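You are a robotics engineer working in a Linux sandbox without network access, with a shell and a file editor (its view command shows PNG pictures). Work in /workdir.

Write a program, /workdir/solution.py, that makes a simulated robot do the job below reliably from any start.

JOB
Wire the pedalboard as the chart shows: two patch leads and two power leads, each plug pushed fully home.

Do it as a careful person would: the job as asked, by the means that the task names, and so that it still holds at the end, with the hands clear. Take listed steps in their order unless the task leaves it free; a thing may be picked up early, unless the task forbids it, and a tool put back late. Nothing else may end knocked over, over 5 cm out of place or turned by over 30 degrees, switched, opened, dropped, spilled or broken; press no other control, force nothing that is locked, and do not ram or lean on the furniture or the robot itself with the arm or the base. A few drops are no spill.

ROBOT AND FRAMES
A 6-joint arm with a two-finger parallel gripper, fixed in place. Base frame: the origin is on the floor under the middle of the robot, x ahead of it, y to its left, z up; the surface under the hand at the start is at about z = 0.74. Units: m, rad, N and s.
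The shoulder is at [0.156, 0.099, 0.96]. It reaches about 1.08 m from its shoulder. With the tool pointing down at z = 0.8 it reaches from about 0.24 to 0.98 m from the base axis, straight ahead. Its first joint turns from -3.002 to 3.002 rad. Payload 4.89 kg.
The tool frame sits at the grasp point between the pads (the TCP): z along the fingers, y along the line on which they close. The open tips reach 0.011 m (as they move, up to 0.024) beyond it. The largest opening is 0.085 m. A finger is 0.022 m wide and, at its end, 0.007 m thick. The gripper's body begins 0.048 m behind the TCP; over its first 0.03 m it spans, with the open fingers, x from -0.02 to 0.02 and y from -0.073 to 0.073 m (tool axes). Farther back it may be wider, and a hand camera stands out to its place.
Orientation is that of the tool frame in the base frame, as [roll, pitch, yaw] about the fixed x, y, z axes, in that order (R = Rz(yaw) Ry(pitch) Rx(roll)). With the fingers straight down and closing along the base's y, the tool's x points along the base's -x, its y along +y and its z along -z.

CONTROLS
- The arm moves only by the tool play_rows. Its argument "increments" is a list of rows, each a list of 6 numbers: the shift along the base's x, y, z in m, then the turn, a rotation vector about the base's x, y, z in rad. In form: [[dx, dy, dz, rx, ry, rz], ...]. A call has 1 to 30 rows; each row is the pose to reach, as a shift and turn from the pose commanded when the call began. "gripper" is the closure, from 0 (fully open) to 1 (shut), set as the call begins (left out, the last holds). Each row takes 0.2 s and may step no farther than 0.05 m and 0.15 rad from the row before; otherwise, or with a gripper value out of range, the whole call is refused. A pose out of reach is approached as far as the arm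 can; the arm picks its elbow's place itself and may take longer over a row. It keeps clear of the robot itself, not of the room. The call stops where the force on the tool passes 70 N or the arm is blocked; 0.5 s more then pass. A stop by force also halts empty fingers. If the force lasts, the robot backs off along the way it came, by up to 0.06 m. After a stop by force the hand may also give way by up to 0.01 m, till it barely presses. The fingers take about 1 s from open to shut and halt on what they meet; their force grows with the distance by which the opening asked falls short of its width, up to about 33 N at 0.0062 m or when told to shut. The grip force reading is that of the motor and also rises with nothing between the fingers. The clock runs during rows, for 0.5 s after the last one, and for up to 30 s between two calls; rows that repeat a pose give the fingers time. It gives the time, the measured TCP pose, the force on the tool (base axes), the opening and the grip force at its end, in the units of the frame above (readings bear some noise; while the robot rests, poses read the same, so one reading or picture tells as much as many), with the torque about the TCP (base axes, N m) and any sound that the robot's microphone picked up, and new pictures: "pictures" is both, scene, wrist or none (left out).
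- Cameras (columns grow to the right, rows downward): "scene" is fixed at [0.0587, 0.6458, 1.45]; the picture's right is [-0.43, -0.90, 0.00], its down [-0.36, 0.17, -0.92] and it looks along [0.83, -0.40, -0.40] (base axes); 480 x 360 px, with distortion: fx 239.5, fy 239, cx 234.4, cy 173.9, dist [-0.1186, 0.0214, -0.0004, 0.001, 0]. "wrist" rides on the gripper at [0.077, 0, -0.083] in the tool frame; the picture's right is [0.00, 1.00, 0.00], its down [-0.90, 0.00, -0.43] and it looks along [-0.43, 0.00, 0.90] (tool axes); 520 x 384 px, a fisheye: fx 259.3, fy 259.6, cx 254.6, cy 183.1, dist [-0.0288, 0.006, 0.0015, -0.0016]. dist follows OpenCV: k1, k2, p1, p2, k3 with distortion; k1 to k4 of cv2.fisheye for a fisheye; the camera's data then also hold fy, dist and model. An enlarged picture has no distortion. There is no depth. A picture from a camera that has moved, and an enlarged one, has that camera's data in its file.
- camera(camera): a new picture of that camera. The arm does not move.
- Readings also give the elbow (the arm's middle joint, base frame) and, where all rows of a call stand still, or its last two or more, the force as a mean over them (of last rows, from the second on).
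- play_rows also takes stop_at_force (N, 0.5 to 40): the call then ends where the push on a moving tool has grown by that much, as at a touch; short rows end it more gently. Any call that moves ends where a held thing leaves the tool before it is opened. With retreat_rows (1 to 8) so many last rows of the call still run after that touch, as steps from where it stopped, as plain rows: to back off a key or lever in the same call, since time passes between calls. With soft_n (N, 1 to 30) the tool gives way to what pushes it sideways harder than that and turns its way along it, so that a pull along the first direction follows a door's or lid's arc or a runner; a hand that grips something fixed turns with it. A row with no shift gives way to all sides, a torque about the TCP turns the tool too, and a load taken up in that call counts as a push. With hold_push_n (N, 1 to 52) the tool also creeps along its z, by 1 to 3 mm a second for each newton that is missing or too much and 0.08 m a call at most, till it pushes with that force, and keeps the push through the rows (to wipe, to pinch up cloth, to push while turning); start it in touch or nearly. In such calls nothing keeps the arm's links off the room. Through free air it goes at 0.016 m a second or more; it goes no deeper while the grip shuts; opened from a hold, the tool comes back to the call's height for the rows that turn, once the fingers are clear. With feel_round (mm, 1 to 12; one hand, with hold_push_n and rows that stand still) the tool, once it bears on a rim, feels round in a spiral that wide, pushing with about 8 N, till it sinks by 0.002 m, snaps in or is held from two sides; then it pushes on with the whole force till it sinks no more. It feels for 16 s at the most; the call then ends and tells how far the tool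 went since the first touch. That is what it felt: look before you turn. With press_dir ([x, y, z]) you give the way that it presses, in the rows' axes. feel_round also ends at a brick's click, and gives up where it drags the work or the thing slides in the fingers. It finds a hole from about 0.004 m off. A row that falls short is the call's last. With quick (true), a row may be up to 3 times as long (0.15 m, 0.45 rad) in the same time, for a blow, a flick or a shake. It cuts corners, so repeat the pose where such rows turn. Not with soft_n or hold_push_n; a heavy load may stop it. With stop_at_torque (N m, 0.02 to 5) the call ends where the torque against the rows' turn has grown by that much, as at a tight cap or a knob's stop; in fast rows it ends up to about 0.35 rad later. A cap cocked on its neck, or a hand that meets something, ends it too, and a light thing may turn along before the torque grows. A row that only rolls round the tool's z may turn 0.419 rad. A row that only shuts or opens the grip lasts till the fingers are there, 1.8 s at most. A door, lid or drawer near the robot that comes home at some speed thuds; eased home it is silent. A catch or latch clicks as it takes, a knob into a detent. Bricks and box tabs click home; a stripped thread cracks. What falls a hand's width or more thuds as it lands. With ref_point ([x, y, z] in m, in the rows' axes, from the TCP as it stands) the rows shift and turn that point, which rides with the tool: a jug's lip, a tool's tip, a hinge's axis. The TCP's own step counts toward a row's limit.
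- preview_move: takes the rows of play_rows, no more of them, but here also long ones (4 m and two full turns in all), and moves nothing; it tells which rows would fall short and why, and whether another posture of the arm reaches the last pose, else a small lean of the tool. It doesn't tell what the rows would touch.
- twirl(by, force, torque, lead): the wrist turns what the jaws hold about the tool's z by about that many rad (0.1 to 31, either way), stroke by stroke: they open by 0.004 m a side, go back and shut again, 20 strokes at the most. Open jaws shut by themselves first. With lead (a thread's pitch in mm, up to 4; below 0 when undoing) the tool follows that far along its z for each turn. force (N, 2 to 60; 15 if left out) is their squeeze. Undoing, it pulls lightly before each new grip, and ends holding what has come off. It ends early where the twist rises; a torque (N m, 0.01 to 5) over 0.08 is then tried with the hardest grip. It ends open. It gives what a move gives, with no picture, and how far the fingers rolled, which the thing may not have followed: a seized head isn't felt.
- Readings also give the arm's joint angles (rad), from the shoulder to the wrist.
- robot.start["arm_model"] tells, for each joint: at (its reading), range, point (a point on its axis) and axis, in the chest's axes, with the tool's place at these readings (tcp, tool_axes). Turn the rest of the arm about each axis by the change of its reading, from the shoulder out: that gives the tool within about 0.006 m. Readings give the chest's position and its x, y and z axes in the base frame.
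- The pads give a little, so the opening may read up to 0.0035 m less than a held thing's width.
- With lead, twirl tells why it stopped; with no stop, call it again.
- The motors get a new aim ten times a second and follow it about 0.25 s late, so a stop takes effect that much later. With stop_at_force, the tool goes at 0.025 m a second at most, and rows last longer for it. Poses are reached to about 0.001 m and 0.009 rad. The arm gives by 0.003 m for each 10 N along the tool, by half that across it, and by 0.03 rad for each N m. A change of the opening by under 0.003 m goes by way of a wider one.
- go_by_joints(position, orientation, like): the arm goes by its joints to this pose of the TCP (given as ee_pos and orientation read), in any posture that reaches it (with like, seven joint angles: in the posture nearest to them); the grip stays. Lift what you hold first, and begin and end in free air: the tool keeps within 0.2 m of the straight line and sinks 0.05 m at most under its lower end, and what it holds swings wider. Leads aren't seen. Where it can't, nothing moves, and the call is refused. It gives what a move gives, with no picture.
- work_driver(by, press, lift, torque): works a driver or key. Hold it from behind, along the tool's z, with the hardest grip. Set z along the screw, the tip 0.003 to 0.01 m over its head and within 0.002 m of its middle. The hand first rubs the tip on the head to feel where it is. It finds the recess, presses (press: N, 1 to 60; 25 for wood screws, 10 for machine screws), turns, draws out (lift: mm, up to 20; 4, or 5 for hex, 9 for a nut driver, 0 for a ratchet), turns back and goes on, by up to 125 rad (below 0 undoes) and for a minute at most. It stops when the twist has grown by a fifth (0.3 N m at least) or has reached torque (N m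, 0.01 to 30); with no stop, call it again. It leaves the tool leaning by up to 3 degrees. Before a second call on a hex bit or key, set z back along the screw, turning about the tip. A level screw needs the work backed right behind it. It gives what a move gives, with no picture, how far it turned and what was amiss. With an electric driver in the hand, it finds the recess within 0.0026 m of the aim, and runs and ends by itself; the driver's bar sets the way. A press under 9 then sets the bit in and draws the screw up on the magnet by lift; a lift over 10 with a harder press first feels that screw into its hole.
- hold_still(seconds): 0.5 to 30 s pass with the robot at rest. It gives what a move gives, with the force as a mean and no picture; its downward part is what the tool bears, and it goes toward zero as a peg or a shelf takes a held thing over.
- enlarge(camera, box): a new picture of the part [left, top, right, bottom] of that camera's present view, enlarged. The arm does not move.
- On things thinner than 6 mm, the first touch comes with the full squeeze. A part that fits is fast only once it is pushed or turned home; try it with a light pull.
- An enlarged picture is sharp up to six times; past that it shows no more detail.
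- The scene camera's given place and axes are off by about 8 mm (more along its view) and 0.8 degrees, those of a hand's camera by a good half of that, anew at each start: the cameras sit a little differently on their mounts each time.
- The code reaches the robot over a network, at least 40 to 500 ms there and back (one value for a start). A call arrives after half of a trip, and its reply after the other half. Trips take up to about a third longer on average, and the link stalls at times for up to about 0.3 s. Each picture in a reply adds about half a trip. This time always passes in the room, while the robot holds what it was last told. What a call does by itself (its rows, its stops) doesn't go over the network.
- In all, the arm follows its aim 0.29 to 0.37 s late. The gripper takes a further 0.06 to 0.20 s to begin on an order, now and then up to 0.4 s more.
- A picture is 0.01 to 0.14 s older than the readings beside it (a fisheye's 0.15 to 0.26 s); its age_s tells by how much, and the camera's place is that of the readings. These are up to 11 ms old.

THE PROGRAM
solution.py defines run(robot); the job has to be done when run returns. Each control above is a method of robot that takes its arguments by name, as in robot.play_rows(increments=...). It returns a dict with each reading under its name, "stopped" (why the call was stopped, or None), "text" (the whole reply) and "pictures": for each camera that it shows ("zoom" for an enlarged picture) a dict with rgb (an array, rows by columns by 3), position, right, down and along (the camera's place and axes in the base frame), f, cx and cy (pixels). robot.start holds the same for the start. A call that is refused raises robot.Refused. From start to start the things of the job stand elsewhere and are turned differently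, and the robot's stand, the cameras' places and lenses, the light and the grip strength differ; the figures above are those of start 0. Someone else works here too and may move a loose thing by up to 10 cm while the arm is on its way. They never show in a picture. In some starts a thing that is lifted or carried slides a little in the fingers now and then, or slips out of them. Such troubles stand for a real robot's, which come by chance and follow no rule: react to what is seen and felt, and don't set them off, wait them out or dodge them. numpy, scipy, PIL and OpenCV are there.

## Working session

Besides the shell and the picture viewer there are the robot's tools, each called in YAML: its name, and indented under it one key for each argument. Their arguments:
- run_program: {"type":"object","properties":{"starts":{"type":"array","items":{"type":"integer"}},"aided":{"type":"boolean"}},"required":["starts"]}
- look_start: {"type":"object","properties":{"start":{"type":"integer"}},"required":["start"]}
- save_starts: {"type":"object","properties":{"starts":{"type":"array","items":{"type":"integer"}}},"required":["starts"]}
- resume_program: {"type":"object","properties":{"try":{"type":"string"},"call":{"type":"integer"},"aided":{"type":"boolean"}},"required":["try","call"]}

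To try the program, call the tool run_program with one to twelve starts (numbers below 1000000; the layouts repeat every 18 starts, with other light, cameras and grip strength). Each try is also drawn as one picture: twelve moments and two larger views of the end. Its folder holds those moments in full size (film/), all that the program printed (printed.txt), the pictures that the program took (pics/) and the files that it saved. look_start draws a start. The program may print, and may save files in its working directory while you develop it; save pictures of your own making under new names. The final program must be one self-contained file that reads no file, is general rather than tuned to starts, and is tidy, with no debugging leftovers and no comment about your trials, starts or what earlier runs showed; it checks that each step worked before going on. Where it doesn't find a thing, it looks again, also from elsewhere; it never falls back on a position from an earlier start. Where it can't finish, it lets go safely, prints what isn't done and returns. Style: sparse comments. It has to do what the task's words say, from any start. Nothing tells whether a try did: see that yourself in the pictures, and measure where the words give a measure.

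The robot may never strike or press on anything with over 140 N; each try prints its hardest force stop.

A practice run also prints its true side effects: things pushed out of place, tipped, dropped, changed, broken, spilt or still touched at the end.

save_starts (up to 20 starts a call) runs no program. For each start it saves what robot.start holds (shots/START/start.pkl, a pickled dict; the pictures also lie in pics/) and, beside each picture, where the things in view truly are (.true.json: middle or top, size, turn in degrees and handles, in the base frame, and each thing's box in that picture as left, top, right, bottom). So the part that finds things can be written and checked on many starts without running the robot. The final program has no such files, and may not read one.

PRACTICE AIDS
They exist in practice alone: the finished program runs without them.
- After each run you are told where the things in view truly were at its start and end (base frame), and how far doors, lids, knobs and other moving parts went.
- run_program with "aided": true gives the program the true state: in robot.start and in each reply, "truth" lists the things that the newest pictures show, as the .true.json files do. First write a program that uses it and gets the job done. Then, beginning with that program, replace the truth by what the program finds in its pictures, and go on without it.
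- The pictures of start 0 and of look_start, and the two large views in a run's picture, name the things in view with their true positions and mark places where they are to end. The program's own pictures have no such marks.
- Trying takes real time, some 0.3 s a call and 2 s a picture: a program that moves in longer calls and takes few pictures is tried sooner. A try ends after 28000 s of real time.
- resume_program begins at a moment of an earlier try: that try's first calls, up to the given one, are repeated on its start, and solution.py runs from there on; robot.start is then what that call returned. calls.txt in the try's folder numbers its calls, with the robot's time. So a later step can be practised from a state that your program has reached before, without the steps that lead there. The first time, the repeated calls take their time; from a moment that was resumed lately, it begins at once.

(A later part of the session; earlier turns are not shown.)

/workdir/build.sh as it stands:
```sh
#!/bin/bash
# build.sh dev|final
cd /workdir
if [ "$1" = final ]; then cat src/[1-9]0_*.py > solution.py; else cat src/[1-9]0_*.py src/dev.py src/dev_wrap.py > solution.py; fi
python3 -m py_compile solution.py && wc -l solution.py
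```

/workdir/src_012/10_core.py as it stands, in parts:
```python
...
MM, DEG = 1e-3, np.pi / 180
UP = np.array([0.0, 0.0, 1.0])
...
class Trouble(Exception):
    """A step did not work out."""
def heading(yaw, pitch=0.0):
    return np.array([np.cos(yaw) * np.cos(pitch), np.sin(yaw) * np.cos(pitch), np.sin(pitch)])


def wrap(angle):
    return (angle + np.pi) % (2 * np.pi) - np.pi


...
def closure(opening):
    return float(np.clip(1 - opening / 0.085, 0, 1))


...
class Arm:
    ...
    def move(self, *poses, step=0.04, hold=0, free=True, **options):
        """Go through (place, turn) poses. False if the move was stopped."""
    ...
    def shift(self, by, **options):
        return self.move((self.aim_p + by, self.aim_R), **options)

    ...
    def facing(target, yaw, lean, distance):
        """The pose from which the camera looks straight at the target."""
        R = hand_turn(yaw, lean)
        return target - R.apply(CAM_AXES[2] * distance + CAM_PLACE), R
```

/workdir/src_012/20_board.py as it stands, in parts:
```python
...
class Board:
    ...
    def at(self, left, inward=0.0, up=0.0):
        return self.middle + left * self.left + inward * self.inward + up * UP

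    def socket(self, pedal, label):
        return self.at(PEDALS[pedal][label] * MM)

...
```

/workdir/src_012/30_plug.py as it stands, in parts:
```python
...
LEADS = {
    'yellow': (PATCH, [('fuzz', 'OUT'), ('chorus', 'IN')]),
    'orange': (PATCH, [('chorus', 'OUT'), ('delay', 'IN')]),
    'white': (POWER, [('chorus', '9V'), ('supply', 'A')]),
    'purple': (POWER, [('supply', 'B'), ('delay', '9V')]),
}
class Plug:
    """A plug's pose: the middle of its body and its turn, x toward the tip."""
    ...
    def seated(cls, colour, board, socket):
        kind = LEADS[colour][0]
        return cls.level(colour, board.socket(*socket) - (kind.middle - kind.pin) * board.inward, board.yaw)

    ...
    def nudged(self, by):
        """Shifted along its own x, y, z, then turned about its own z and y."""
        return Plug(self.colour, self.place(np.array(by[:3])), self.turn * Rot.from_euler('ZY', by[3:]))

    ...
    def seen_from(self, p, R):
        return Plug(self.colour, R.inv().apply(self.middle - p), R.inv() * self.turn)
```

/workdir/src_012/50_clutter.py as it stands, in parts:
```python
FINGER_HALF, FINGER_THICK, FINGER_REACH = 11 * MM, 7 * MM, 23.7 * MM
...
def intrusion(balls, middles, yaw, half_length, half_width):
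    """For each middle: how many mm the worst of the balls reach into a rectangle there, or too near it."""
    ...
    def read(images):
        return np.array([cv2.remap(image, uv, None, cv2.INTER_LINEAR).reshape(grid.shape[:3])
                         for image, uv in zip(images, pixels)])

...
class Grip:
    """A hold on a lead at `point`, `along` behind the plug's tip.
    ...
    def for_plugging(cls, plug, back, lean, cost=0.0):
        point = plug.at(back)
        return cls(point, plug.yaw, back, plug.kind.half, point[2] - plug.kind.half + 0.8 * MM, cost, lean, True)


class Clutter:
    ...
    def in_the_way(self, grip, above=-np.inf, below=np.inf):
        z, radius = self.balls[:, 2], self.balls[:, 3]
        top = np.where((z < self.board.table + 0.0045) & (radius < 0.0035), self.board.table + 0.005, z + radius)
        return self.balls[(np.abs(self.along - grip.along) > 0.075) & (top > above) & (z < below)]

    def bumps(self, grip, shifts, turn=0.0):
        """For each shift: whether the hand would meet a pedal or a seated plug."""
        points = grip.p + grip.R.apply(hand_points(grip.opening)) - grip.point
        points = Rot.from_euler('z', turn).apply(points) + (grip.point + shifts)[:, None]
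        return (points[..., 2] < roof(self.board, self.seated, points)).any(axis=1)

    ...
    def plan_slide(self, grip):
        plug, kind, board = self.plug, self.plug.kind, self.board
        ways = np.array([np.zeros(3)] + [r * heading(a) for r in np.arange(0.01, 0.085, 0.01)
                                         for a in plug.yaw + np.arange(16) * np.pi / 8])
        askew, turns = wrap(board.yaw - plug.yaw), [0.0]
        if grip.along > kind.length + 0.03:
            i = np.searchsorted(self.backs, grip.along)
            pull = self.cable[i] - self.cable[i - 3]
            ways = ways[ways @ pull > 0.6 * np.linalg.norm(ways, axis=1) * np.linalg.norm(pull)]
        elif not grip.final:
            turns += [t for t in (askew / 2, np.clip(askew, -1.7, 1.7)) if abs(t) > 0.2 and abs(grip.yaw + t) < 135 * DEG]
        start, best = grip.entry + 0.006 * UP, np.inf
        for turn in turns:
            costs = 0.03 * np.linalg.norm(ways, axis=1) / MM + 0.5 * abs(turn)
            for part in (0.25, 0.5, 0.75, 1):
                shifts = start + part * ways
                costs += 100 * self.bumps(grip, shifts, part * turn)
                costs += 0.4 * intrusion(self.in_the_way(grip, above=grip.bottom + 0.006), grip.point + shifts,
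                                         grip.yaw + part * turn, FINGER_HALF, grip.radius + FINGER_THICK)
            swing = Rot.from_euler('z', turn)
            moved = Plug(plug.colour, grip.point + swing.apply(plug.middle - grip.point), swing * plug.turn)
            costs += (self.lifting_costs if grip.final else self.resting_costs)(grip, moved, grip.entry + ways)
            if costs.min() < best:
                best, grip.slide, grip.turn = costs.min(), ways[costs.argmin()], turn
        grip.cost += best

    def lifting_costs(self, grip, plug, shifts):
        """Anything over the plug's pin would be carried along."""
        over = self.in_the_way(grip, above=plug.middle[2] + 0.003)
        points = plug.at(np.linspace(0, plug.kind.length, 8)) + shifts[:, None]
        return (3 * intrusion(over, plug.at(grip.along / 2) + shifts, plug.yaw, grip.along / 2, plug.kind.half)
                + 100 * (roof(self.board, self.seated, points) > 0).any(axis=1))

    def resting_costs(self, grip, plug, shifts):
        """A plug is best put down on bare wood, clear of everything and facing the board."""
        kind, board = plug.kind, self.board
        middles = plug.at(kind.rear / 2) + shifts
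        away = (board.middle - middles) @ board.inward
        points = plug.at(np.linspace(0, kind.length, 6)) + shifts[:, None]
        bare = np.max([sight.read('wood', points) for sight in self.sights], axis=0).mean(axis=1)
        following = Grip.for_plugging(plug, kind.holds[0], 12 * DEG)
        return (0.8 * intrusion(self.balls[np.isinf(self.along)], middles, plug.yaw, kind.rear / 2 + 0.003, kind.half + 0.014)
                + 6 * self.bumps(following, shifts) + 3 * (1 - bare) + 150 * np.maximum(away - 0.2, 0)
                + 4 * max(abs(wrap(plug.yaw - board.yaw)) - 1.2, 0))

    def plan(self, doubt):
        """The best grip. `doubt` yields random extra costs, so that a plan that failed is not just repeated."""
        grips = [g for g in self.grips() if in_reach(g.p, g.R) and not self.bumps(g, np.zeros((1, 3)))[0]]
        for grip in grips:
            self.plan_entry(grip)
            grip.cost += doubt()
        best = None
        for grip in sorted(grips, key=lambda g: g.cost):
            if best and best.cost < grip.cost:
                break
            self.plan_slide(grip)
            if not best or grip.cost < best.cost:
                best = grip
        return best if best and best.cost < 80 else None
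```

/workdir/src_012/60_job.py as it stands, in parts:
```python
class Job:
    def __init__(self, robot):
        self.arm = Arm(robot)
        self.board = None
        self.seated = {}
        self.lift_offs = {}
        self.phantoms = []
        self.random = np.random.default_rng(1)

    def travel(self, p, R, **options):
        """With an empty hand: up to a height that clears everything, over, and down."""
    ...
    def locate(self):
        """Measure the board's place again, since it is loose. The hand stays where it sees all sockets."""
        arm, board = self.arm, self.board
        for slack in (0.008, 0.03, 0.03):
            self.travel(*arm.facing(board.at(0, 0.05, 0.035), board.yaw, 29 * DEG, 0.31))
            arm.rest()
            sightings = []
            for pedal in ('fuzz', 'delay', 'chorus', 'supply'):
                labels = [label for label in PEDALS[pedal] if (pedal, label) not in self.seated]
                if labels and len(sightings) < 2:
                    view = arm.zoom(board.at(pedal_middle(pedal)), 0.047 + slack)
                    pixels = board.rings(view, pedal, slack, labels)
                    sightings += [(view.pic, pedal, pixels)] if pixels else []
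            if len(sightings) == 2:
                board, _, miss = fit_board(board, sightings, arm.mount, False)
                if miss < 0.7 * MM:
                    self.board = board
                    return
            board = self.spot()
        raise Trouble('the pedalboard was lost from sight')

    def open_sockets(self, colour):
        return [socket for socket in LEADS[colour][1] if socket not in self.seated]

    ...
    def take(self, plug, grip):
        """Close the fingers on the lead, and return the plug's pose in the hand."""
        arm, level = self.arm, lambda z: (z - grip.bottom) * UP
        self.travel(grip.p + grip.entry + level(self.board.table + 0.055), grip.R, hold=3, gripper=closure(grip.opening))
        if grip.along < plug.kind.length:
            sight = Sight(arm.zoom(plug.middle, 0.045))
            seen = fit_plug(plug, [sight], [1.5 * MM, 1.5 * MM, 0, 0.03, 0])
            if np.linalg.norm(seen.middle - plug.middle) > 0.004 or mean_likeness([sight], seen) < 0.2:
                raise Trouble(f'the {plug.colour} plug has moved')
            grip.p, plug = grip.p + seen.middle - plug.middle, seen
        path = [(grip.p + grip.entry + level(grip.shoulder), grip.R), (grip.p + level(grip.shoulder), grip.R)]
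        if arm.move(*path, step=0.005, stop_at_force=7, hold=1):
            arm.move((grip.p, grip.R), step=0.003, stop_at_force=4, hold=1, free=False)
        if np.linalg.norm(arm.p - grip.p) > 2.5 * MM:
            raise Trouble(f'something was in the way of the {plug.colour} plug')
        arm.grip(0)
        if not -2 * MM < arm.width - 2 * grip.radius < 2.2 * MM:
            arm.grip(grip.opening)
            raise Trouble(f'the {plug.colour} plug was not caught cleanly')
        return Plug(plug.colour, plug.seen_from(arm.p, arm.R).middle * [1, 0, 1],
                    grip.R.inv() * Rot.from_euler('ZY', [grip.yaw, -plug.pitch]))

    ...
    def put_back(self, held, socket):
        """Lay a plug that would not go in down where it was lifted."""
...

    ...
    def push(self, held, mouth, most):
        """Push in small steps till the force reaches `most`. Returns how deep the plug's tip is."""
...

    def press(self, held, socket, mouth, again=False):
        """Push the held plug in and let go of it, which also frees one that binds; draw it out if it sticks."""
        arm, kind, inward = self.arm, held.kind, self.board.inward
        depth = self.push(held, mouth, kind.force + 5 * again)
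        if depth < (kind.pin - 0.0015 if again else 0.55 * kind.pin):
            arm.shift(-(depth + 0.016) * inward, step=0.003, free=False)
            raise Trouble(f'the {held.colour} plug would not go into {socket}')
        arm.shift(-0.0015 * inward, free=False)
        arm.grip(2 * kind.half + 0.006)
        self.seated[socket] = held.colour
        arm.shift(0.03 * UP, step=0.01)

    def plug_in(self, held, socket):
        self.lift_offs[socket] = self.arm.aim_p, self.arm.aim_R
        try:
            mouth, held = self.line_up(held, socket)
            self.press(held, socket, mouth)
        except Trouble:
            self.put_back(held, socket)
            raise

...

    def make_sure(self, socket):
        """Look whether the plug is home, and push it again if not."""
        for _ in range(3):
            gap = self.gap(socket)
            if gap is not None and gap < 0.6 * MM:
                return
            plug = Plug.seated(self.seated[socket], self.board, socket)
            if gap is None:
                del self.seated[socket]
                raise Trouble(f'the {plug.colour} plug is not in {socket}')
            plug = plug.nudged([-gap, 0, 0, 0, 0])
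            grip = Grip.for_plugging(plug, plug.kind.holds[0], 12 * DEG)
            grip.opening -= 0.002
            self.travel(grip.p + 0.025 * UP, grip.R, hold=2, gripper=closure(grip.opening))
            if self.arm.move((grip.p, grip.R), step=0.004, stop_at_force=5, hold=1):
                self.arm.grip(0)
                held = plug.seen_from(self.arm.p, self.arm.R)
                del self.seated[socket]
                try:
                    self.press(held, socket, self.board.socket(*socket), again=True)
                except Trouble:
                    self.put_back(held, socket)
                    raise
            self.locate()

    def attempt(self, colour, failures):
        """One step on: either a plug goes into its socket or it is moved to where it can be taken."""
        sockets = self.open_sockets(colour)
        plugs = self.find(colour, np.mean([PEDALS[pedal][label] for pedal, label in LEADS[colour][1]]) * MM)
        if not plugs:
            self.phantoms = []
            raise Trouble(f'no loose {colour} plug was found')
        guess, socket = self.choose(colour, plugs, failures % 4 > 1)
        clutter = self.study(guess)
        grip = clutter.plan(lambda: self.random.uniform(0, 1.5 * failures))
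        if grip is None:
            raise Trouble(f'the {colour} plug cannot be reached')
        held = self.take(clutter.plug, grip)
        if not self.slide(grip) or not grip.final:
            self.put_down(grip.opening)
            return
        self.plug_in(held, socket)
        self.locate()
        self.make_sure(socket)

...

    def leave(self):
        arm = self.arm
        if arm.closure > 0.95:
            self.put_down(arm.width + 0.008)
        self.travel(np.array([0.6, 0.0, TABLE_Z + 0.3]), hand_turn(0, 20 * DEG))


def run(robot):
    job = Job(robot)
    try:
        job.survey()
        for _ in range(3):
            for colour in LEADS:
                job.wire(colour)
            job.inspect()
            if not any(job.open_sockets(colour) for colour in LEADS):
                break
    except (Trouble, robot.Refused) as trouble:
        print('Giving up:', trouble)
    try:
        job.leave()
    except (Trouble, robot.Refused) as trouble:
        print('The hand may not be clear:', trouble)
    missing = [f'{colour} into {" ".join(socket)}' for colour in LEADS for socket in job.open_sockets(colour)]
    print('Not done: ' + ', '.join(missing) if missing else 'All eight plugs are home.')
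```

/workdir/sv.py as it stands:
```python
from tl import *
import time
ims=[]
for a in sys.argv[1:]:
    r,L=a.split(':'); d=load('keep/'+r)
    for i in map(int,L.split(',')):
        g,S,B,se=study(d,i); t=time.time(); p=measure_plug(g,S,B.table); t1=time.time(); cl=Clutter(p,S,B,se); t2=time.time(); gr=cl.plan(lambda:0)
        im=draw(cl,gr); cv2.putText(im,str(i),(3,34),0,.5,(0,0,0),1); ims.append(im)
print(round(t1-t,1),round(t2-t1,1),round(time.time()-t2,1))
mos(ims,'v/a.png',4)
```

```bash
cd /workdir; python3 - <<'E'
s=open('src/50_clutter.py').read()
a=s.index("        askew, turns = wrap(board.yaw - plug.yaw), [0.0]"); b=s.index("    def lifting_costs")
s=s[:a]+'''        askew, turns, moves = wrap(board.yaw - plug.yaw), [0.0], grip.entry + ways
        if grip.along > kind.length:
            # A plug follows its cable only lengthwise.
            i = np.searchsorted(self.backs, grip.along)
            pull = (self.cable[i] - self.cable[i - 3]) / np.linalg.norm(self.cable[i] - self.cable[i - 3])
            drawn = moves @ pull
            useful = drawn > np.maximum(0.6 * np.linalg.norm(moves, axis=1), 0.015)
            ways, moves = ways[useful], -np.outer(drawn[useful], heading(plug.yaw))
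        elif not grip.final and abs(askew) > 1:
            turns += [t for t in (askew / 2, np.clip(askew, -1.7, 1.7)) if abs(grip.yaw + t) < 135 * DEG]
        best = np.inf
        for turn in turns if len(ways) else []:
            costs = 0.03 * np.linalg.norm(ways, axis=1) / MM + 0.5 * abs(turn)
            for part in (0.25, 0.5, 0.75, 1):
                shifts = grip.entry + 0.006 * UP + part * ways
                costs += 100 * self.bumps(grip, shifts, part * turn)
                costs += 0.4 * intrusion(self.in_the_way(grip, above=grip.bottom + 0.006), grip.point + shifts,
                                         grip.yaw + part * turn, FINGER_HALF, grip.radius + FINGER_THICK)
            if grip.final:
                costs += self.lifting_costs(grip, moves)
            else:
                # Let go of, a lead springs back part of the way.
                costs += sum(self.resting_costs(grip, part * moves, part * turn) for part in (0.6, 1)) / 2
            if costs.min() < best:
                best, grip.slide, grip.turn = costs.min(), ways[costs.argmin()], turn
        grip.cost += best

'''+s[b:]
s=s.replace('''    def lifting_costs(self, grip, plug, shifts):
        """Anything over the plug's pin would be carried along."""
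        over =''','''    def lifting_costs(self, grip, shifts):
        """Anything over the plug's pin would be carried along."""
        plug = self.plug
        over =''')
s=s.replace('''    def resting_costs(self, grip, plug, shifts):
        """A plug is best put down on bare wood, clear of everything and facing the board."""
        kind, board = plug.kind, self.board
''','''    def resting_costs(self, grip, shifts, turn):
        """A plug is best put down on bare wood, clear of everything and facing the board."""
        kind, board, swing = self.plug.kind, self.board, Rot.from_euler('z', turn)
        plug = Plug(self.plug.colour, grip.point + swing.apply(self.plug.middle - grip.point), swing * self.plug.turn)
''')
s=s.replace("6 * self.bumps(following, shifts)","8 * self.bumps(following, shifts)")
open('src/50_clutter.py','w').write(s)

s=open('src/60_job.py').read()
s=s.replace("        if np.linalg.norm(arm.p - grip.p) > 2.5 * MM:","        if arm.p[2] - grip.p[2] > 2.5 * MM or np.linalg.norm(arm.p - grip.p) > 0.004:")
s=s.replace("if not -2 * MM < arm.width - 2 * grip.radius < 2.2 * MM:","if not (-2 if grip.final else -3) * MM < arm.width - 2 * grip.radius < 2.2 * MM:")
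a=s.index("    def press(self"); b=s.index("    def plug_in")
s=s[:a]+'''    def press(self, held, socket, mouth, most, least):
        """Push the held plug in and let go, which also frees one that binds. Short of `least`, draw it out."""
        arm, inward = self.arm, self.board.inward
        depth = self.push(held, mouth, most)
        if depth < least:
            arm.shift(-(depth + 0.016) * inward, step=0.003, free=False)
            raise Trouble(f'the {held.colour} plug would not go into {socket}')
        arm.shift(-0.0015 * inward, free=False)
        arm.grip(2 * held.kind.half + 0.006)
        self.seated[socket] = held.colour
        arm.shift(0.03 * UP, step=0.01)

'''+s[b:]
s=s.replace("            self.press(held, socket, mouth)\n","            self.press(held, socket, mouth, held.kind.force, 0.55 * held.kind.pin)\n")
a=s.index("    def make_sure(self"); b=s.index("    def attempt")
s=s[:a]+'''    def press_again(self, socket, gap, last):
        """Take hold of a plug that stands out and push it on. The `last` time it is drawn out instead."""
        arm, colour = self.arm, self.seated[socket]
        plug = Plug.seated(colour, self.board, socket).nudged([-gap, 0, 0, 0, 0])
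        kind, grip = plug.kind, Grip.for_plugging(plug, plug.kind.holds[0], 12 * DEG)
        self.travel(grip.p + 0.025 * UP, grip.R, hold=2, gripper=closure(2 * kind.half + 0.006))
        if not arm.move((grip.p, grip.R), step=0.004, stop_at_force=5, hold=1):
            return
        arm.grip(0)
        held = plug.seen_from(arm.p, arm.R)
        del self.seated[socket]
        try:
            self.press(held, socket, self.board.socket(*socket), kind.force + 5, np.inf if last else kind.pin - 0.002)
        except Trouble:
            self.put_back(held, socket)
            raise

    def make_sure(self, socket):
        """Look whether the plug is home, and push it again if not."""
        for pushes in range(3):
            gap = self.gap(socket)
            if gap is None:
                raise Trouble(f'the {self.seated.pop(socket)} plug is not in {socket}')
            self.short[socket] = gap > 0.6 * MM
            if not self.short[socket]:
                return
            self.press_again(socket, gap, last=pushes == 2)
            self.locate()

'''+s[b:]
s=s.replace("        self.lift_offs = {}\n","        self.short = {}\n        self.lift_offs = {}\n")
s=s.replace('''            if not any(job.open_sockets(colour) for colour in LEADS):
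                break''','''            if not job.missing():
                break''')
s=s.replace('''    missing = [f'{colour} into {" ".join(socket)}' for colour in LEADS for socket in job.open_sockets(colour)]
    print('Not done: ' + ', '.join(missing) if missing else 'All eight plugs are home.')''','''    print('Not done: ' + ', '.join(job.missing()) if job.missing() else 'All eight plugs are home.')''')
s=s.replace('''    def leave(self):''','''    def missing(self):
        return [f'{colour} into {" ".join(socket)}' for colour, (_, sockets) in LEADS.items() for socket in sockets
                if socket not in self.seated or self.short.get(socket, True)]

    def leave(self):''')
s=s.replace('''        for slack in (0.008, 0.03, 0.03):
            self.travel(*arm.facing(board.at(0, 0.05, 0.035), board.yaw, 29 * DEG, 0.31))''','''        for slack, lean in ((0.008, 29), (0.03, 29), (0.03, 22), (0.03, 36)):
            self.travel(*arm.facing(board.at(0, 0.05, 0.035), board.yaw, lean * DEG, 0.31))''')
open('src/60_job.py','w').write(s)
E
./build.sh dev; python3 sv.py 012_start3:55,65 012_start6:37,60,70,98 012_start8:55 012_start4:73 011_start2:33,40,114,128
```

```text
1251 solution.py
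3.8 1.6 0.4
```

View /workdir/v/a.png

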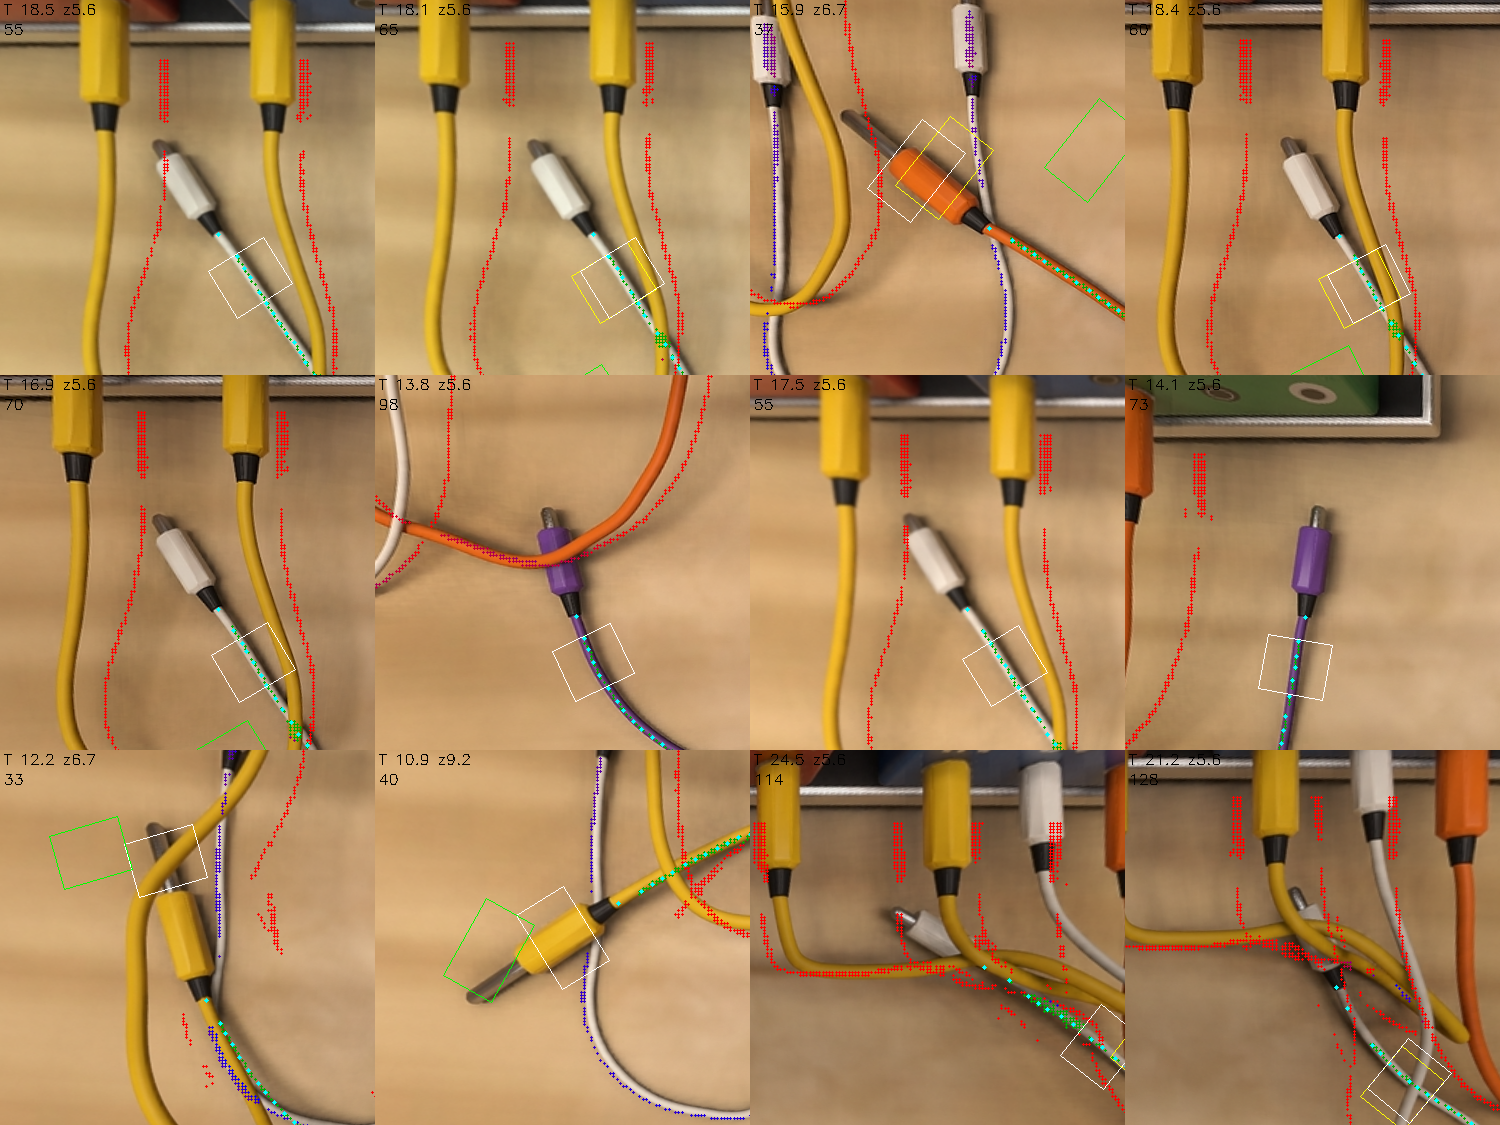

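```bash
cd /workdir; python3 - <<'E'
s=open('src/50_clutter.py').read()
a=s.index("        bare = np.max("); b=s.index("    def plan(self")
s=s[:a]+'''        bare = np.max([sight.read('wood', points) + sight.read(plug.colour, points) for sight in self.sights], axis=0)
        others = self.balls[np.isinf(self.along)]
        low, size = others[:, 2] < board.table + 0.018, (middles, plug.yaw, kind.rear / 2 + 0.003)
        following = Grip.for_plugging(plug, kind.holds[0], 12 * DEG)
        return (0.8 * intrusion(others[low], *size, kind.half + 0.014) + 0.3 * intrusion(others[~low], *size, kind.half + 0.008)
                + 8 * self.bumps(following, shifts) + 3 * (1 - bare.mean(axis=1)) + 150 * np.maximum(away - 0.2, 0)
                + 4 * max(abs(wrap(plug.yaw - board.yaw)) - 1.2, 0))

'''+s[b:]
s=s.replace("costs = 0.03 * np.linalg.norm(ways, axis=1) / MM + 0.5 * abs(turn)","costs = 0.05 * np.linalg.norm(ways, axis=1) / MM + 0.5 * abs(turn)")
open('src/50_clutter.py','w').write(s)
s=open('sv.py').read()
s=s.replace("ims.append(im)","ims.append(im); print(i,gr.final,round(gr.along*1e3),np.round(Rot.from_euler('z',-gr.yaw).apply(gr.slide)*1e3)[:2],round(gr.cost,1))")
open('sv.py','w').write(s)
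E
./build.sh dev; python3 sv.py 012_start3:55,65 012_start6:37,60,70,98 012_start8:55 012_start4:73 011_start2:9,114,128 011_start0:9
```

```text
1253 solution.py
55 False 73 [-50.  49.] 15.0
65 False 65 [-36.  35.] 14.1
37 False 36 [-27.  65.] 16.3
60 False 67 [-29.  28.] 13.5
70 False 70 [-30.  27.] 13.3
98 False 64 [-49.  10.] 13.6
55 False 71 [-43.  42.] 14.4
73 False 65 [-27. -13.] 12.6
9 False 58 [11. 28.] 11.0
114 False 102 [-70. -39.] 23.0
128 False 87 [-75.  29.] 19.1
9 False 93 [-45.  23.] 13.4
3.3 1.4 0.2
```

run_program:
  starts: [2,7,10,11,12,13,14,15,17,21]
  aided: true

```text
start 2: the program ran to its end; ended at 654 s after 359 calls; force stops 0; side effects: none; picture: runs/013_start2/film.png
truly, at the start (base frame, m): yellow patch lead middle [0.654, 0.13, 0.743]; yellow patch plug middle [0.755, 0.18, 0.747], turned -85.0 degrees; yellow patch plug middle [0.762, 0.1, 0.747], turned -85.0 degrees; white power lead middle [0.757, 0.047, 0.743]; white power plug middle [0.861, 0.085, 0.746], turned -98.0 degrees; orange patch lead middle [0.736, -0.12, 0.744]; orange patch plug middle [0.837, -0.071, 0.747], turned -85.0 degrees; orange patch plug middle [0.844, -0.15, 0.747], turned -85.0 degrees; purple power lead middle [0.727, -0.362, 0.743]; purple power plug middle [0.801, -0.285, 0.746], turned -66.0 degrees; purple power plug middle [0.833, -0.358, 0.746], turned -66.0 degrees
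truly, at the end (base frame, m): yellow patch lead middle [0.803, 0.017, 0.763]; yellow patch plug middle [0.902, 0.06, 0.781], turned -87.0 degrees; yellow patch plug middle [0.904, 0.005, 0.781], turned -87.0 degrees; white power lead middle [0.806, -0.085, 0.765]; white power plug middle [0.899, -0.027, 0.781], turned -87.0 degrees; white power plug middle [0.904, -0.122, 0.781], turned -87.0 degrees; orange patch lead middle [0.814, -0.146, 0.766]; orange patch plug middle [0.907, -0.058, 0.781], turned -87.0 degrees; orange patch plug middle [0.915, -0.225, 0.781], turned -88.0 degrees; purple power lead middle [0.812, -0.212, 0.764]; purple power plug middle [0.906, -0.162, 0.781], turned -87.0 degrees; purple power plug middle [0.91, -0.257, 0.781], turned -87.0 degrees
All eight plugs are home.
yT y y o o we wT wT w p p

start 7: the program ran to its end; ended at 541 s after 342 calls; force stops 0; side effects: none; picture: runs/013_start7/film.png
truly, at the start (base frame, m): yellow patch lead middle [0.735, 0.139, 0.745]; yellow patch plug middle [0.847, 0.151, 0.747], turned -104.0 degrees; yellow patch plug middle [0.826, 0.073, 0.747], turned -104.0 degrees; white power lead middle [0.737, 0.075, 0.743]; white power plug middle [0.835, 0.035, 0.746], turned -90.0 degrees; orange patch lead middle [0.696, -0.028, 0.744]; orange patch plug middle [0.806, -0.046, 0.747], turned -120.0 degrees; orange patch plug middle [0.766, -0.115, 0.747], turned -120.0 degrees; purple power lead middle [0.763, -0.167, 0.745]; purple power plug middle [0.852, -0.099, 0.746], turned -83.0 degrees; purple power plug middle [0.862, -0.179, 0.746], turned -83.0 degrees
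truly, at the end (base frame, m): yellow patch lead middle [0.799, 0.127, 0.766]; yellow patch plug middle [0.899, 0.17, 0.781], turned -89.0 degrees; yellow patch plug middle [0.9, 0.114, 0.781], turned -89.0 degrees; white power lead middle [0.8, 0.035, 0.761]; white power plug middle [0.894, 0.083, 0.781], turned -89.0 degrees; white power plug middle [0.896, -0.012, 0.781], turned -89.0 degrees; orange patch lead middle [0.804, -0.033, 0.77]; orange patch plug middle [0.901, 0.052, 0.781], turned -89.0 degrees; orange patch plug middle [0.903, -0.116, 0.781], turned -89.0 degrees; purple power lead middle [0.802, -0.113, 0.763]; purple power plug middle [0.896, -0.052, 0.781], turned -89.0 degrees; purple power plug middle [0.898, -0.147, 0.781], turned -89.0 degrees
Trying again: something was in the way of the orange plug
All eight plugs are home.
y y o oes os we we pe p

start 10: the program ran to its end; ended at 526 s after 315 calls; force stops 0; side effects: none; picture: runs/013_start10/film.png
truly, at the start (base frame, m): yellow patch lead middle [0.627, 0.183, 0.744]; yellow patch plug middle [0.716, 0.252, 0.747], turned -73.0 degrees; yellow patch plug middle [0.739, 0.175, 0.747], turned -73.0 degrees; white power lead middle [0.615, 0.038, 0.743]; white power plug middle [0.697, 0.105, 0.746], turned -73.0 degrees; white power plug middle [0.72, 0.029, 0.746], turned -73.0 degrees; orange patch lead middle [0.606, -0.087, 0.744]; orange patch plug middle [0.716, -0.064, 0.747], turned -99.0 degrees; orange patch plug middle [0.704, -0.143, 0.747], turned -99.0 degrees; purple power lead middle [0.568, -0.24, 0.743]; purple power plug middle [0.672, -0.221, 0.746], turned -102.0 degrees; purple power plug middle [0.656, -0.299, 0.746],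 turned -102.0 degrees; pedalboard middle [0.882, -0.044, 0.781], turned -89.0 degrees
truly, at the end (base frame, m): yellow patch lead middle [0.7, 0.062, 0.77]; yellow patch plug middle [0.804, 0.097, 0.781], turned -89.0 degrees; yellow patch plug middle [0.805, 0.041, 0.781], turned -89.0 degrees; white power lead middle [0.704, -0.031, 0.767]; white power plug middle [0.799, 0.01, 0.781], turned -89.0 degrees; white power plug middle [0.801, -0.085, 0.781], turned -89.0 degrees; orange patch lead middle [0.71, -0.107, 0.766]; orange patch plug middle [0.806, -0.021, 0.781], turned -88.0 degrees; orange patch plug middle [0.809, -0.189, 0.781], turned -90.0 degrees; purple power lead middle [0.706, -0.173, 0.765]; purple power plug middle [0.802, -0.125, 0.781], turned -89.0 degrees; purple power plug middle [0.804, -0.22, 0.781], turned -89.0 degrees; pedalboard middle [0.882, -0.044, 0.781], turned -89.0 degrees
All eight plugs are home.
y y o o we wes p p

start 11: the program ran to its end; ended at 631 s after 313 calls; force stops 0; side effects: none; picture: runs/013_start11/film.png
truly, at the start (base frame, m): yellow patch lead middle [0.632, 0.313, 0.744]; yellow patch plug middle [0.742, 0.333, 0.747], turned -100.0 degrees; yellow patch plug middle [0.728, 0.255, 0.747], turned -100.0 degrees; white power lead middle [0.682, 0.14, 0.743]; white power plug middle [0.776, 0.189, 0.746], turned -85.0 degrees; white power plug middle [0.783, 0.109, 0.746], turned -85.0 degrees; orange patch lead middle [0.631, 0.001, 0.744]; orange patch plug middle [0.736, 0.04, 0.747], turned -91.0 degrees; orange patch plug middle [0.735, -0.04, 0.747], turned -91.0 degrees; purple power lead middle [0.672, -0.179, 0.743]; purple power plug middle [0.744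, -0.101, 0.746], turned -65.0 degrees; purple power plug middle [0.778, -0.174, 0.746], turned -65.0 degrees
truly, at the end (base frame, m): yellow patch lead middle [0.75, 0.208, 0.767]; yellow patch plug middle [0.853, 0.242, 0.781], turned -91.0 degrees; yellow patch plug middle [0.852, 0.186, 0.781], turned -91.0 degrees; white power lead middle [0.75, 0.116, 0.762]; white power plug middle [0.845, 0.155, 0.781], turned -91.0 degrees; white power plug middle [0.843, 0.06, 0.781], turned -91.0 degrees; orange patch lead middle [0.751, 0.042, 0.768]; orange patch plug middle [0.851, 0.124, 0.781], turned -91.0 degrees; orange patch plug middle [0.847, -0.044, 0.781], turned -92.0 degrees; purple power lead middle [0.745, -0.024, 0.766]; purple power plug middle [0.842, 0.02, 0.781], turned -91.0 degrees; purple power plug middle [0.84, -0.075, 0.781], turned -91.0 degrees; pedalboard middle [0.926, 0.098, 0.781], turned -91.0 degrees
All eight plugs are home.
y y o o we we p p

start 12: the program ran to its end; ended at 917 s after 413 calls; force stops 0; side effects: none; picture: runs/013_start12/film.png
truly, at the start (base frame, m): yellow patch lead middle [0.616, 0.287, 0.743]; yellow patch plug middle [0.723, 0.32, 0.747], turned -94.0 degrees; yellow patch plug middle [0.718, 0.241, 0.747], turned -94.0 degrees; white power lead middle [0.663, 0.134, 0.743]; white power plug middle [0.755, 0.186, 0.746], turned -83.0 degrees; white power plug middle [0.765, 0.106, 0.746], turned -83.0 degrees; orange patch lead middle [0.667, -0.011, 0.744]; orange patch plug middle [0.767, 0.04, 0.747], turned -84.0 degrees; orange patch plug middle [0.776, -0.039, 0.747], turned -84.0 degrees; purple power lead middle [0.562, -0.056, 0.737]; purple power plug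 middle [0.664, -0.029, 0.746], turned -97.0 degrees; purple power plug middle [0.653, -0.109, 0.746], turned -99.0 degrees; tailpiece stud middle [0.73, -0.402, 0.756], turned -90.0 degrees
truly, at the end (base frame, m): yellow patch lead middle [0.743, 0.125, 0.774]; yellow patch plug middle [0.849, 0.156, 0.781], turned -92.0 degrees; yellow patch plug middle [0.848, 0.1, 0.781], turned -91.0 degrees; white power lead middle [0.744, 0.036, 0.765]; white power plug middle [0.841, 0.069, 0.781], turned -91.0 degrees; white power plug middle [0.838, -0.026, 0.781], turned -91.0 degrees; orange patch lead middle [0.747, -0.043, 0.766]; orange patch plug middle [0.846, 0.038, 0.781], turned -91.0 degrees; orange patch plug middle [0.842, -0.129, 0.781], turned -92.0 degrees; purple power lead middle [0.74, -0.112, 0.765]; purple power plug middle [0.837, -0.066, 0.781], turned -91.0 degrees; purple power plug middle [0.835, -0.161, 0.781], turned -91.0 degrees; pedalboard middle [0.921, 0.011, 0.781], turned -91.0 degrees
Trying again: the socket ('chorus', '9V') was not seen before the plug
All eight plugs are home.
y y o o we wTe wTe wT wT w w p pT p

start 13: the program ran to its end; ended at 705 s after 321 calls; force stops 0; side effects: none; picture: runs/013_start13/film.png
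truly, at the start (base frame, m): yellow patch lead middle [0.584, 0.274, 0.744]; yellow patch plug middle [0.652, 0.363, 0.747], turned -58.0 degrees; yellow patch plug middle [0.694, 0.295, 0.747], turned -58.0 degrees; white power lead middle [0.629, 0.142, 0.743]; white power plug middle [0.698, 0.223, 0.746], turned -63.0 degrees; white power plug middle [0.735, 0.151, 0.746], turned -63.0 degrees; orange patch lead middle [0.59, 0.08, 0.745]; orange patch plug middle [0.703, 0.075, 0.747], turned -112.0 degrees; orange patch plug middle [0.67, 0.002, 0.747], turned -114.0 degrees; purple power lead middle [0.712, -0.25, 0.743]; pedalboard middle [0.884, 0.137, 0.781], turned -92.0 degrees
truly, at the end (base frame, m): yellow patch lead middle [0.709, 0.253, 0.769]; yellow patch plug middle [0.814, 0.282, 0.781], turned -92.0 degrees; yellow patch plug middle [0.812, 0.226, 0.781], turned -92.0 degrees; white power lead middle [0.709, 0.161, 0.763]; white power plug middle [0.804, 0.196, 0.781], turned -92.0 degrees; white power plug middle [0.801, 0.101, 0.781], turned -92.0 degrees; orange patch lead middle [0.709, 0.084, 0.768]; orange patch plug middle [0.809, 0.164, 0.781], turned -92.0 degrees; orange patch plug middle [0.803, -0.003, 0.781], turned -93.0 degrees; purple power lead middle [0.702, 0.018, 0.765]; purple power plug middle [0.8, 0.061, 0.781], turned -92.0 degrees; purple power plug middle [0.796, -0.034, 0.781], turned -92.0 degrees; pedalboard middle [0.884, 0.137, 0.781], turned -92.0 degrees
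All eight plugs are home.
y y o o we we p p

start 14: the program ran to its end; ended at 534 s after 315 calls; force stops 0; side effects: none; picture: runs/013_start14/film.png
truly, at the start (base frame, m): yellow patch lead middle [0.62, 0.327, 0.744]; yellow patch plug middle [0.732, 0.326, 0.747], turned -112.0 degrees; yellow patch plug middle [0.703, 0.251, 0.747], turned -112.0 degrees; white power lead middle [0.677, 0.182, 0.743]; white power plug middle [0.783, 0.17, 0.746], turned -118.0 degrees; white power plug middle [0.745, 0.1, 0.746], turned -118.0 degrees; orange patch lead middle [0.673, 0.03, 0.744]; orange patch plug middle [0.784, 0.049, 0.747], turned -101.0 degrees; orange patch plug middle [0.768, -0.03, 0.747], turned -101.0 degrees; purple power lead middle [0.654, -0.199, 0.743]; purple power plug middle [0.711, -0.109, 0.746], turned -54.0 degrees; purple power plug middle [0.757, -0.174, 0.746], turned -54.0 degrees
truly, at the end (base frame, m): yellow patch lead middle [0.75, 0.138, 0.769]; yellow patch plug middle [0.856, 0.165, 0.781], turned -93.0 degrees; yellow patch plug middle [0.852, 0.109, 0.781], turned -93.0 degrees; white power lead middle [0.747, 0.046, 0.767]; white power plug middle [0.844, 0.079, 0.781], turned -94.0 degrees; white power plug middle [0.839, -0.016, 0.781], turned -94.0 degrees; orange patch lead middle [0.747, -0.031, 0.766]; orange patch plug middle [0.849, 0.047, 0.781], turned -93.0 degrees; orange patch plug middle [0.839, -0.12, 0.781], turned -94.0 degrees; purple power lead middle [0.738, -0.096, 0.764]; purple power plug middle [0.837, -0.056, 0.781], turned -93.0 degrees; purple power plug middle [0.831, -0.151, 0.781], turned -93.0 degrees; pedalboard middle [0.923, 0.018, 0.781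], turned -93.0 degrees
All eight plugs are home.
y y o o we wes p p

start 15: the program ran to its end; ended at 742 s after 415 calls; force stops 0; side effects: none; picture: runs/013_start15/film.png
truly, at the start (base frame, m): yellow patch lead middle [0.619, 0.211, 0.744]; yellow patch plug middle [0.725, 0.249, 0.747], turned -91.0 degrees; yellow patch plug middle [0.723, 0.169, 0.747], turned -91.0 degrees; white power lead middle [0.649, 0.09, 0.743]; white power plug middle [0.755, 0.08, 0.746], turned -117.0 degrees; white power plug middle [0.718, 0.009, 0.746], turned -117.0 degrees; orange patch lead middle [0.594, -0.045, 0.744]; orange patch plug middle [0.704, -0.068, 0.747], turned -122.0 degrees; orange patch plug middle [0.661, -0.135, 0.747], turned -122.0 degrees; purple power lead middle [0.659, -0.248, 0.743]; purple power plug middle [0.759, -0.211, 0.746], turned -92.0 degrees; purple power plug middle [0.757, -0.291, 0.746], turned -92.0 degrees; pedalboard middle [0.883, -0.068, 0.781], turned -87.0 degrees
truly, at the end (base frame, m): yellow patch lead middle [0.661, 0.002, 0.775]; yellow patch plug middle [0.759, 0.052, 0.781], turned -80.0 degrees; yellow patch plug middle [0.768, -0.003, 0.781], turned -80.0 degrees; white power lead middle [0.68, -0.096, 0.765]; white power plug middle [0.768, -0.035, 0.781], turned -80.0 degrees; white power plug middle [0.784, -0.129, 0.781], turned -80.0 degrees; orange patch lead middle [0.697, -0.164, 0.767]; orange patch plug middle [0.779, -0.065, 0.781], turned -80.0 degrees; orange patch plug middle [0.807, -0.23, 0.781], turned -81.0 degrees; purple power lead middle [0.704, -0.231, 0.762]; purple power plug middle [0.79, -0.168, 0.781], turned -80.0 degrees; purple power plug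 middle [0.807, -0.262, 0.781], turned -80.0 degrees; pedalboard middle [0.858, -0.076, 0.781], turned -80.0 degrees
Trying again: the white plug was held back or slipped out
All eight plugs are home.
y y o o wes wT wTe w w p p

start 17: the program ran to its end; ended at 675 s after 333 calls; force stops 0; side effects: none; picture: runs/013_start17/film.png
truly, at the start (base frame, m): yellow patch lead middle [0.598, 0.202, 0.743]; yellow patch plug middle [0.699, 0.251, 0.747], turned -85.0 degrees; yellow patch plug middle [0.706, 0.172, 0.747], turned -85.0 degrees; white power lead middle [0.68, 0.114, 0.743]; white power plug middle [0.787, 0.125, 0.746], turned -108.0 degrees; orange patch lead middle [0.64, -0.037, 0.744]; orange patch plug middle [0.749, -0.012, 0.747], turned -98.0 degrees; orange patch plug middle [0.738, -0.091, 0.747], turned -98.0 degrees; purple power lead middle [0.658, -0.181, 0.743]; purple power plug middle [0.764, -0.192, 0.746], turned -118.0 degrees; purple power plug middle [0.726, -0.262, 0.746], turned -118.0 degrees
truly, at the end (base frame, m): yellow patch lead middle [0.752, 0.132, 0.768]; yellow patch plug middle [0.857, 0.162, 0.781], turned -93.0 degrees; yellow patch plug middle [0.854, 0.106, 0.781], turned -92.0 degrees; white power lead middle [0.749, 0.039, 0.766]; white power plug middle [0.847, 0.075, 0.781], turned -93.0 degrees; white power plug middle [0.842, -0.02, 0.781], turned -93.0 degrees; orange patch lead middle [0.75, -0.035, 0.766]; orange patch plug middle [0.851, 0.044, 0.781], turned -92.0 degrees; orange patch plug middle [0.843, -0.124, 0.781], turned -93.0 degrees; purple power lead middle [0.742, -0.101, 0.765]; purple power plug middle [0.84, -0.06, 0.781], turned -93.0 degrees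; purple power plug middle [0.836, -0.155, 0.781], turned -92.0 degrees; pedalboard middle [0.926, 0.015, 0.781], turned -93.0 degrees
All eight plugs are home.
yT y y o o we we p p

start 21: the program ran to its end; ended at 670 s after 408 calls; force stops 0; side effects: none; picture: runs/013_start21/film.png
truly, at the start (base frame, m): yellow patch lead middle [0.638, 0.118, 0.745]; yellow patch plug middle [0.715, 0.199, 0.747], turned -63.0 degrees; yellow patch plug middle [0.751, 0.129, 0.747], turned -65.0 degrees; white power lead middle [0.646, 0.045, 0.743]; white power plug middle [0.752, 0.06, 0.746], turned -99.0 degrees; white power plug middle [0.732, -0.015, 0.746], turned -106.0 degrees; orange patch lead middle [0.627, -0.055, 0.744]; orange patch plug middle [0.737, -0.095, 0.747], turned -127.0 degrees; orange patch plug middle [0.686, -0.141, 0.747], turned -122.0 degrees; purple power lead middle [0.621, -0.271, 0.743]; purple power plug middle [0.724, -0.241, 0.746], turned -96.0 degrees; purple power plug middle [0.715, -0.321, 0.746], turned -96.0 degrees
truly, at the end (base frame, m): yellow patch lead middle [0.647, -0.013, 0.78]; yellow patch plug middle [0.746, 0.037, 0.781], turned -78.0 degrees; yellow patch plug middle [0.757, -0.018, 0.781], turned -78.0 degrees; white power lead middle [0.673, -0.115, 0.762]; white power plug middle [0.757, -0.049, 0.781], turned -78.0 degrees; white power plug middle [0.776, -0.143, 0.781], turned -78.0 degrees; orange patch lead middle [0.691, -0.181, 0.767]; orange patch plug middle [0.77, -0.079, 0.781], turned -78.0 degrees; orange patch plug middle [0.803, -0.243, 0.781], turned -79.0 degrees; purple power lead middle [0.7, -0.246, 0.761]; purple power plug middle [0.784, -0.182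, 0.781], turned -78.0 degrees; purple power plug middle [0.803, -0.275, 0.781], turned -78.0 degrees; pedalboard middle [0.849, -0.088, 0.781], turned -78.0 degrees
Trying again: something was in the way of the white plug
All eight plugs are home.
y y o o we wT w we wTe w pe p
```

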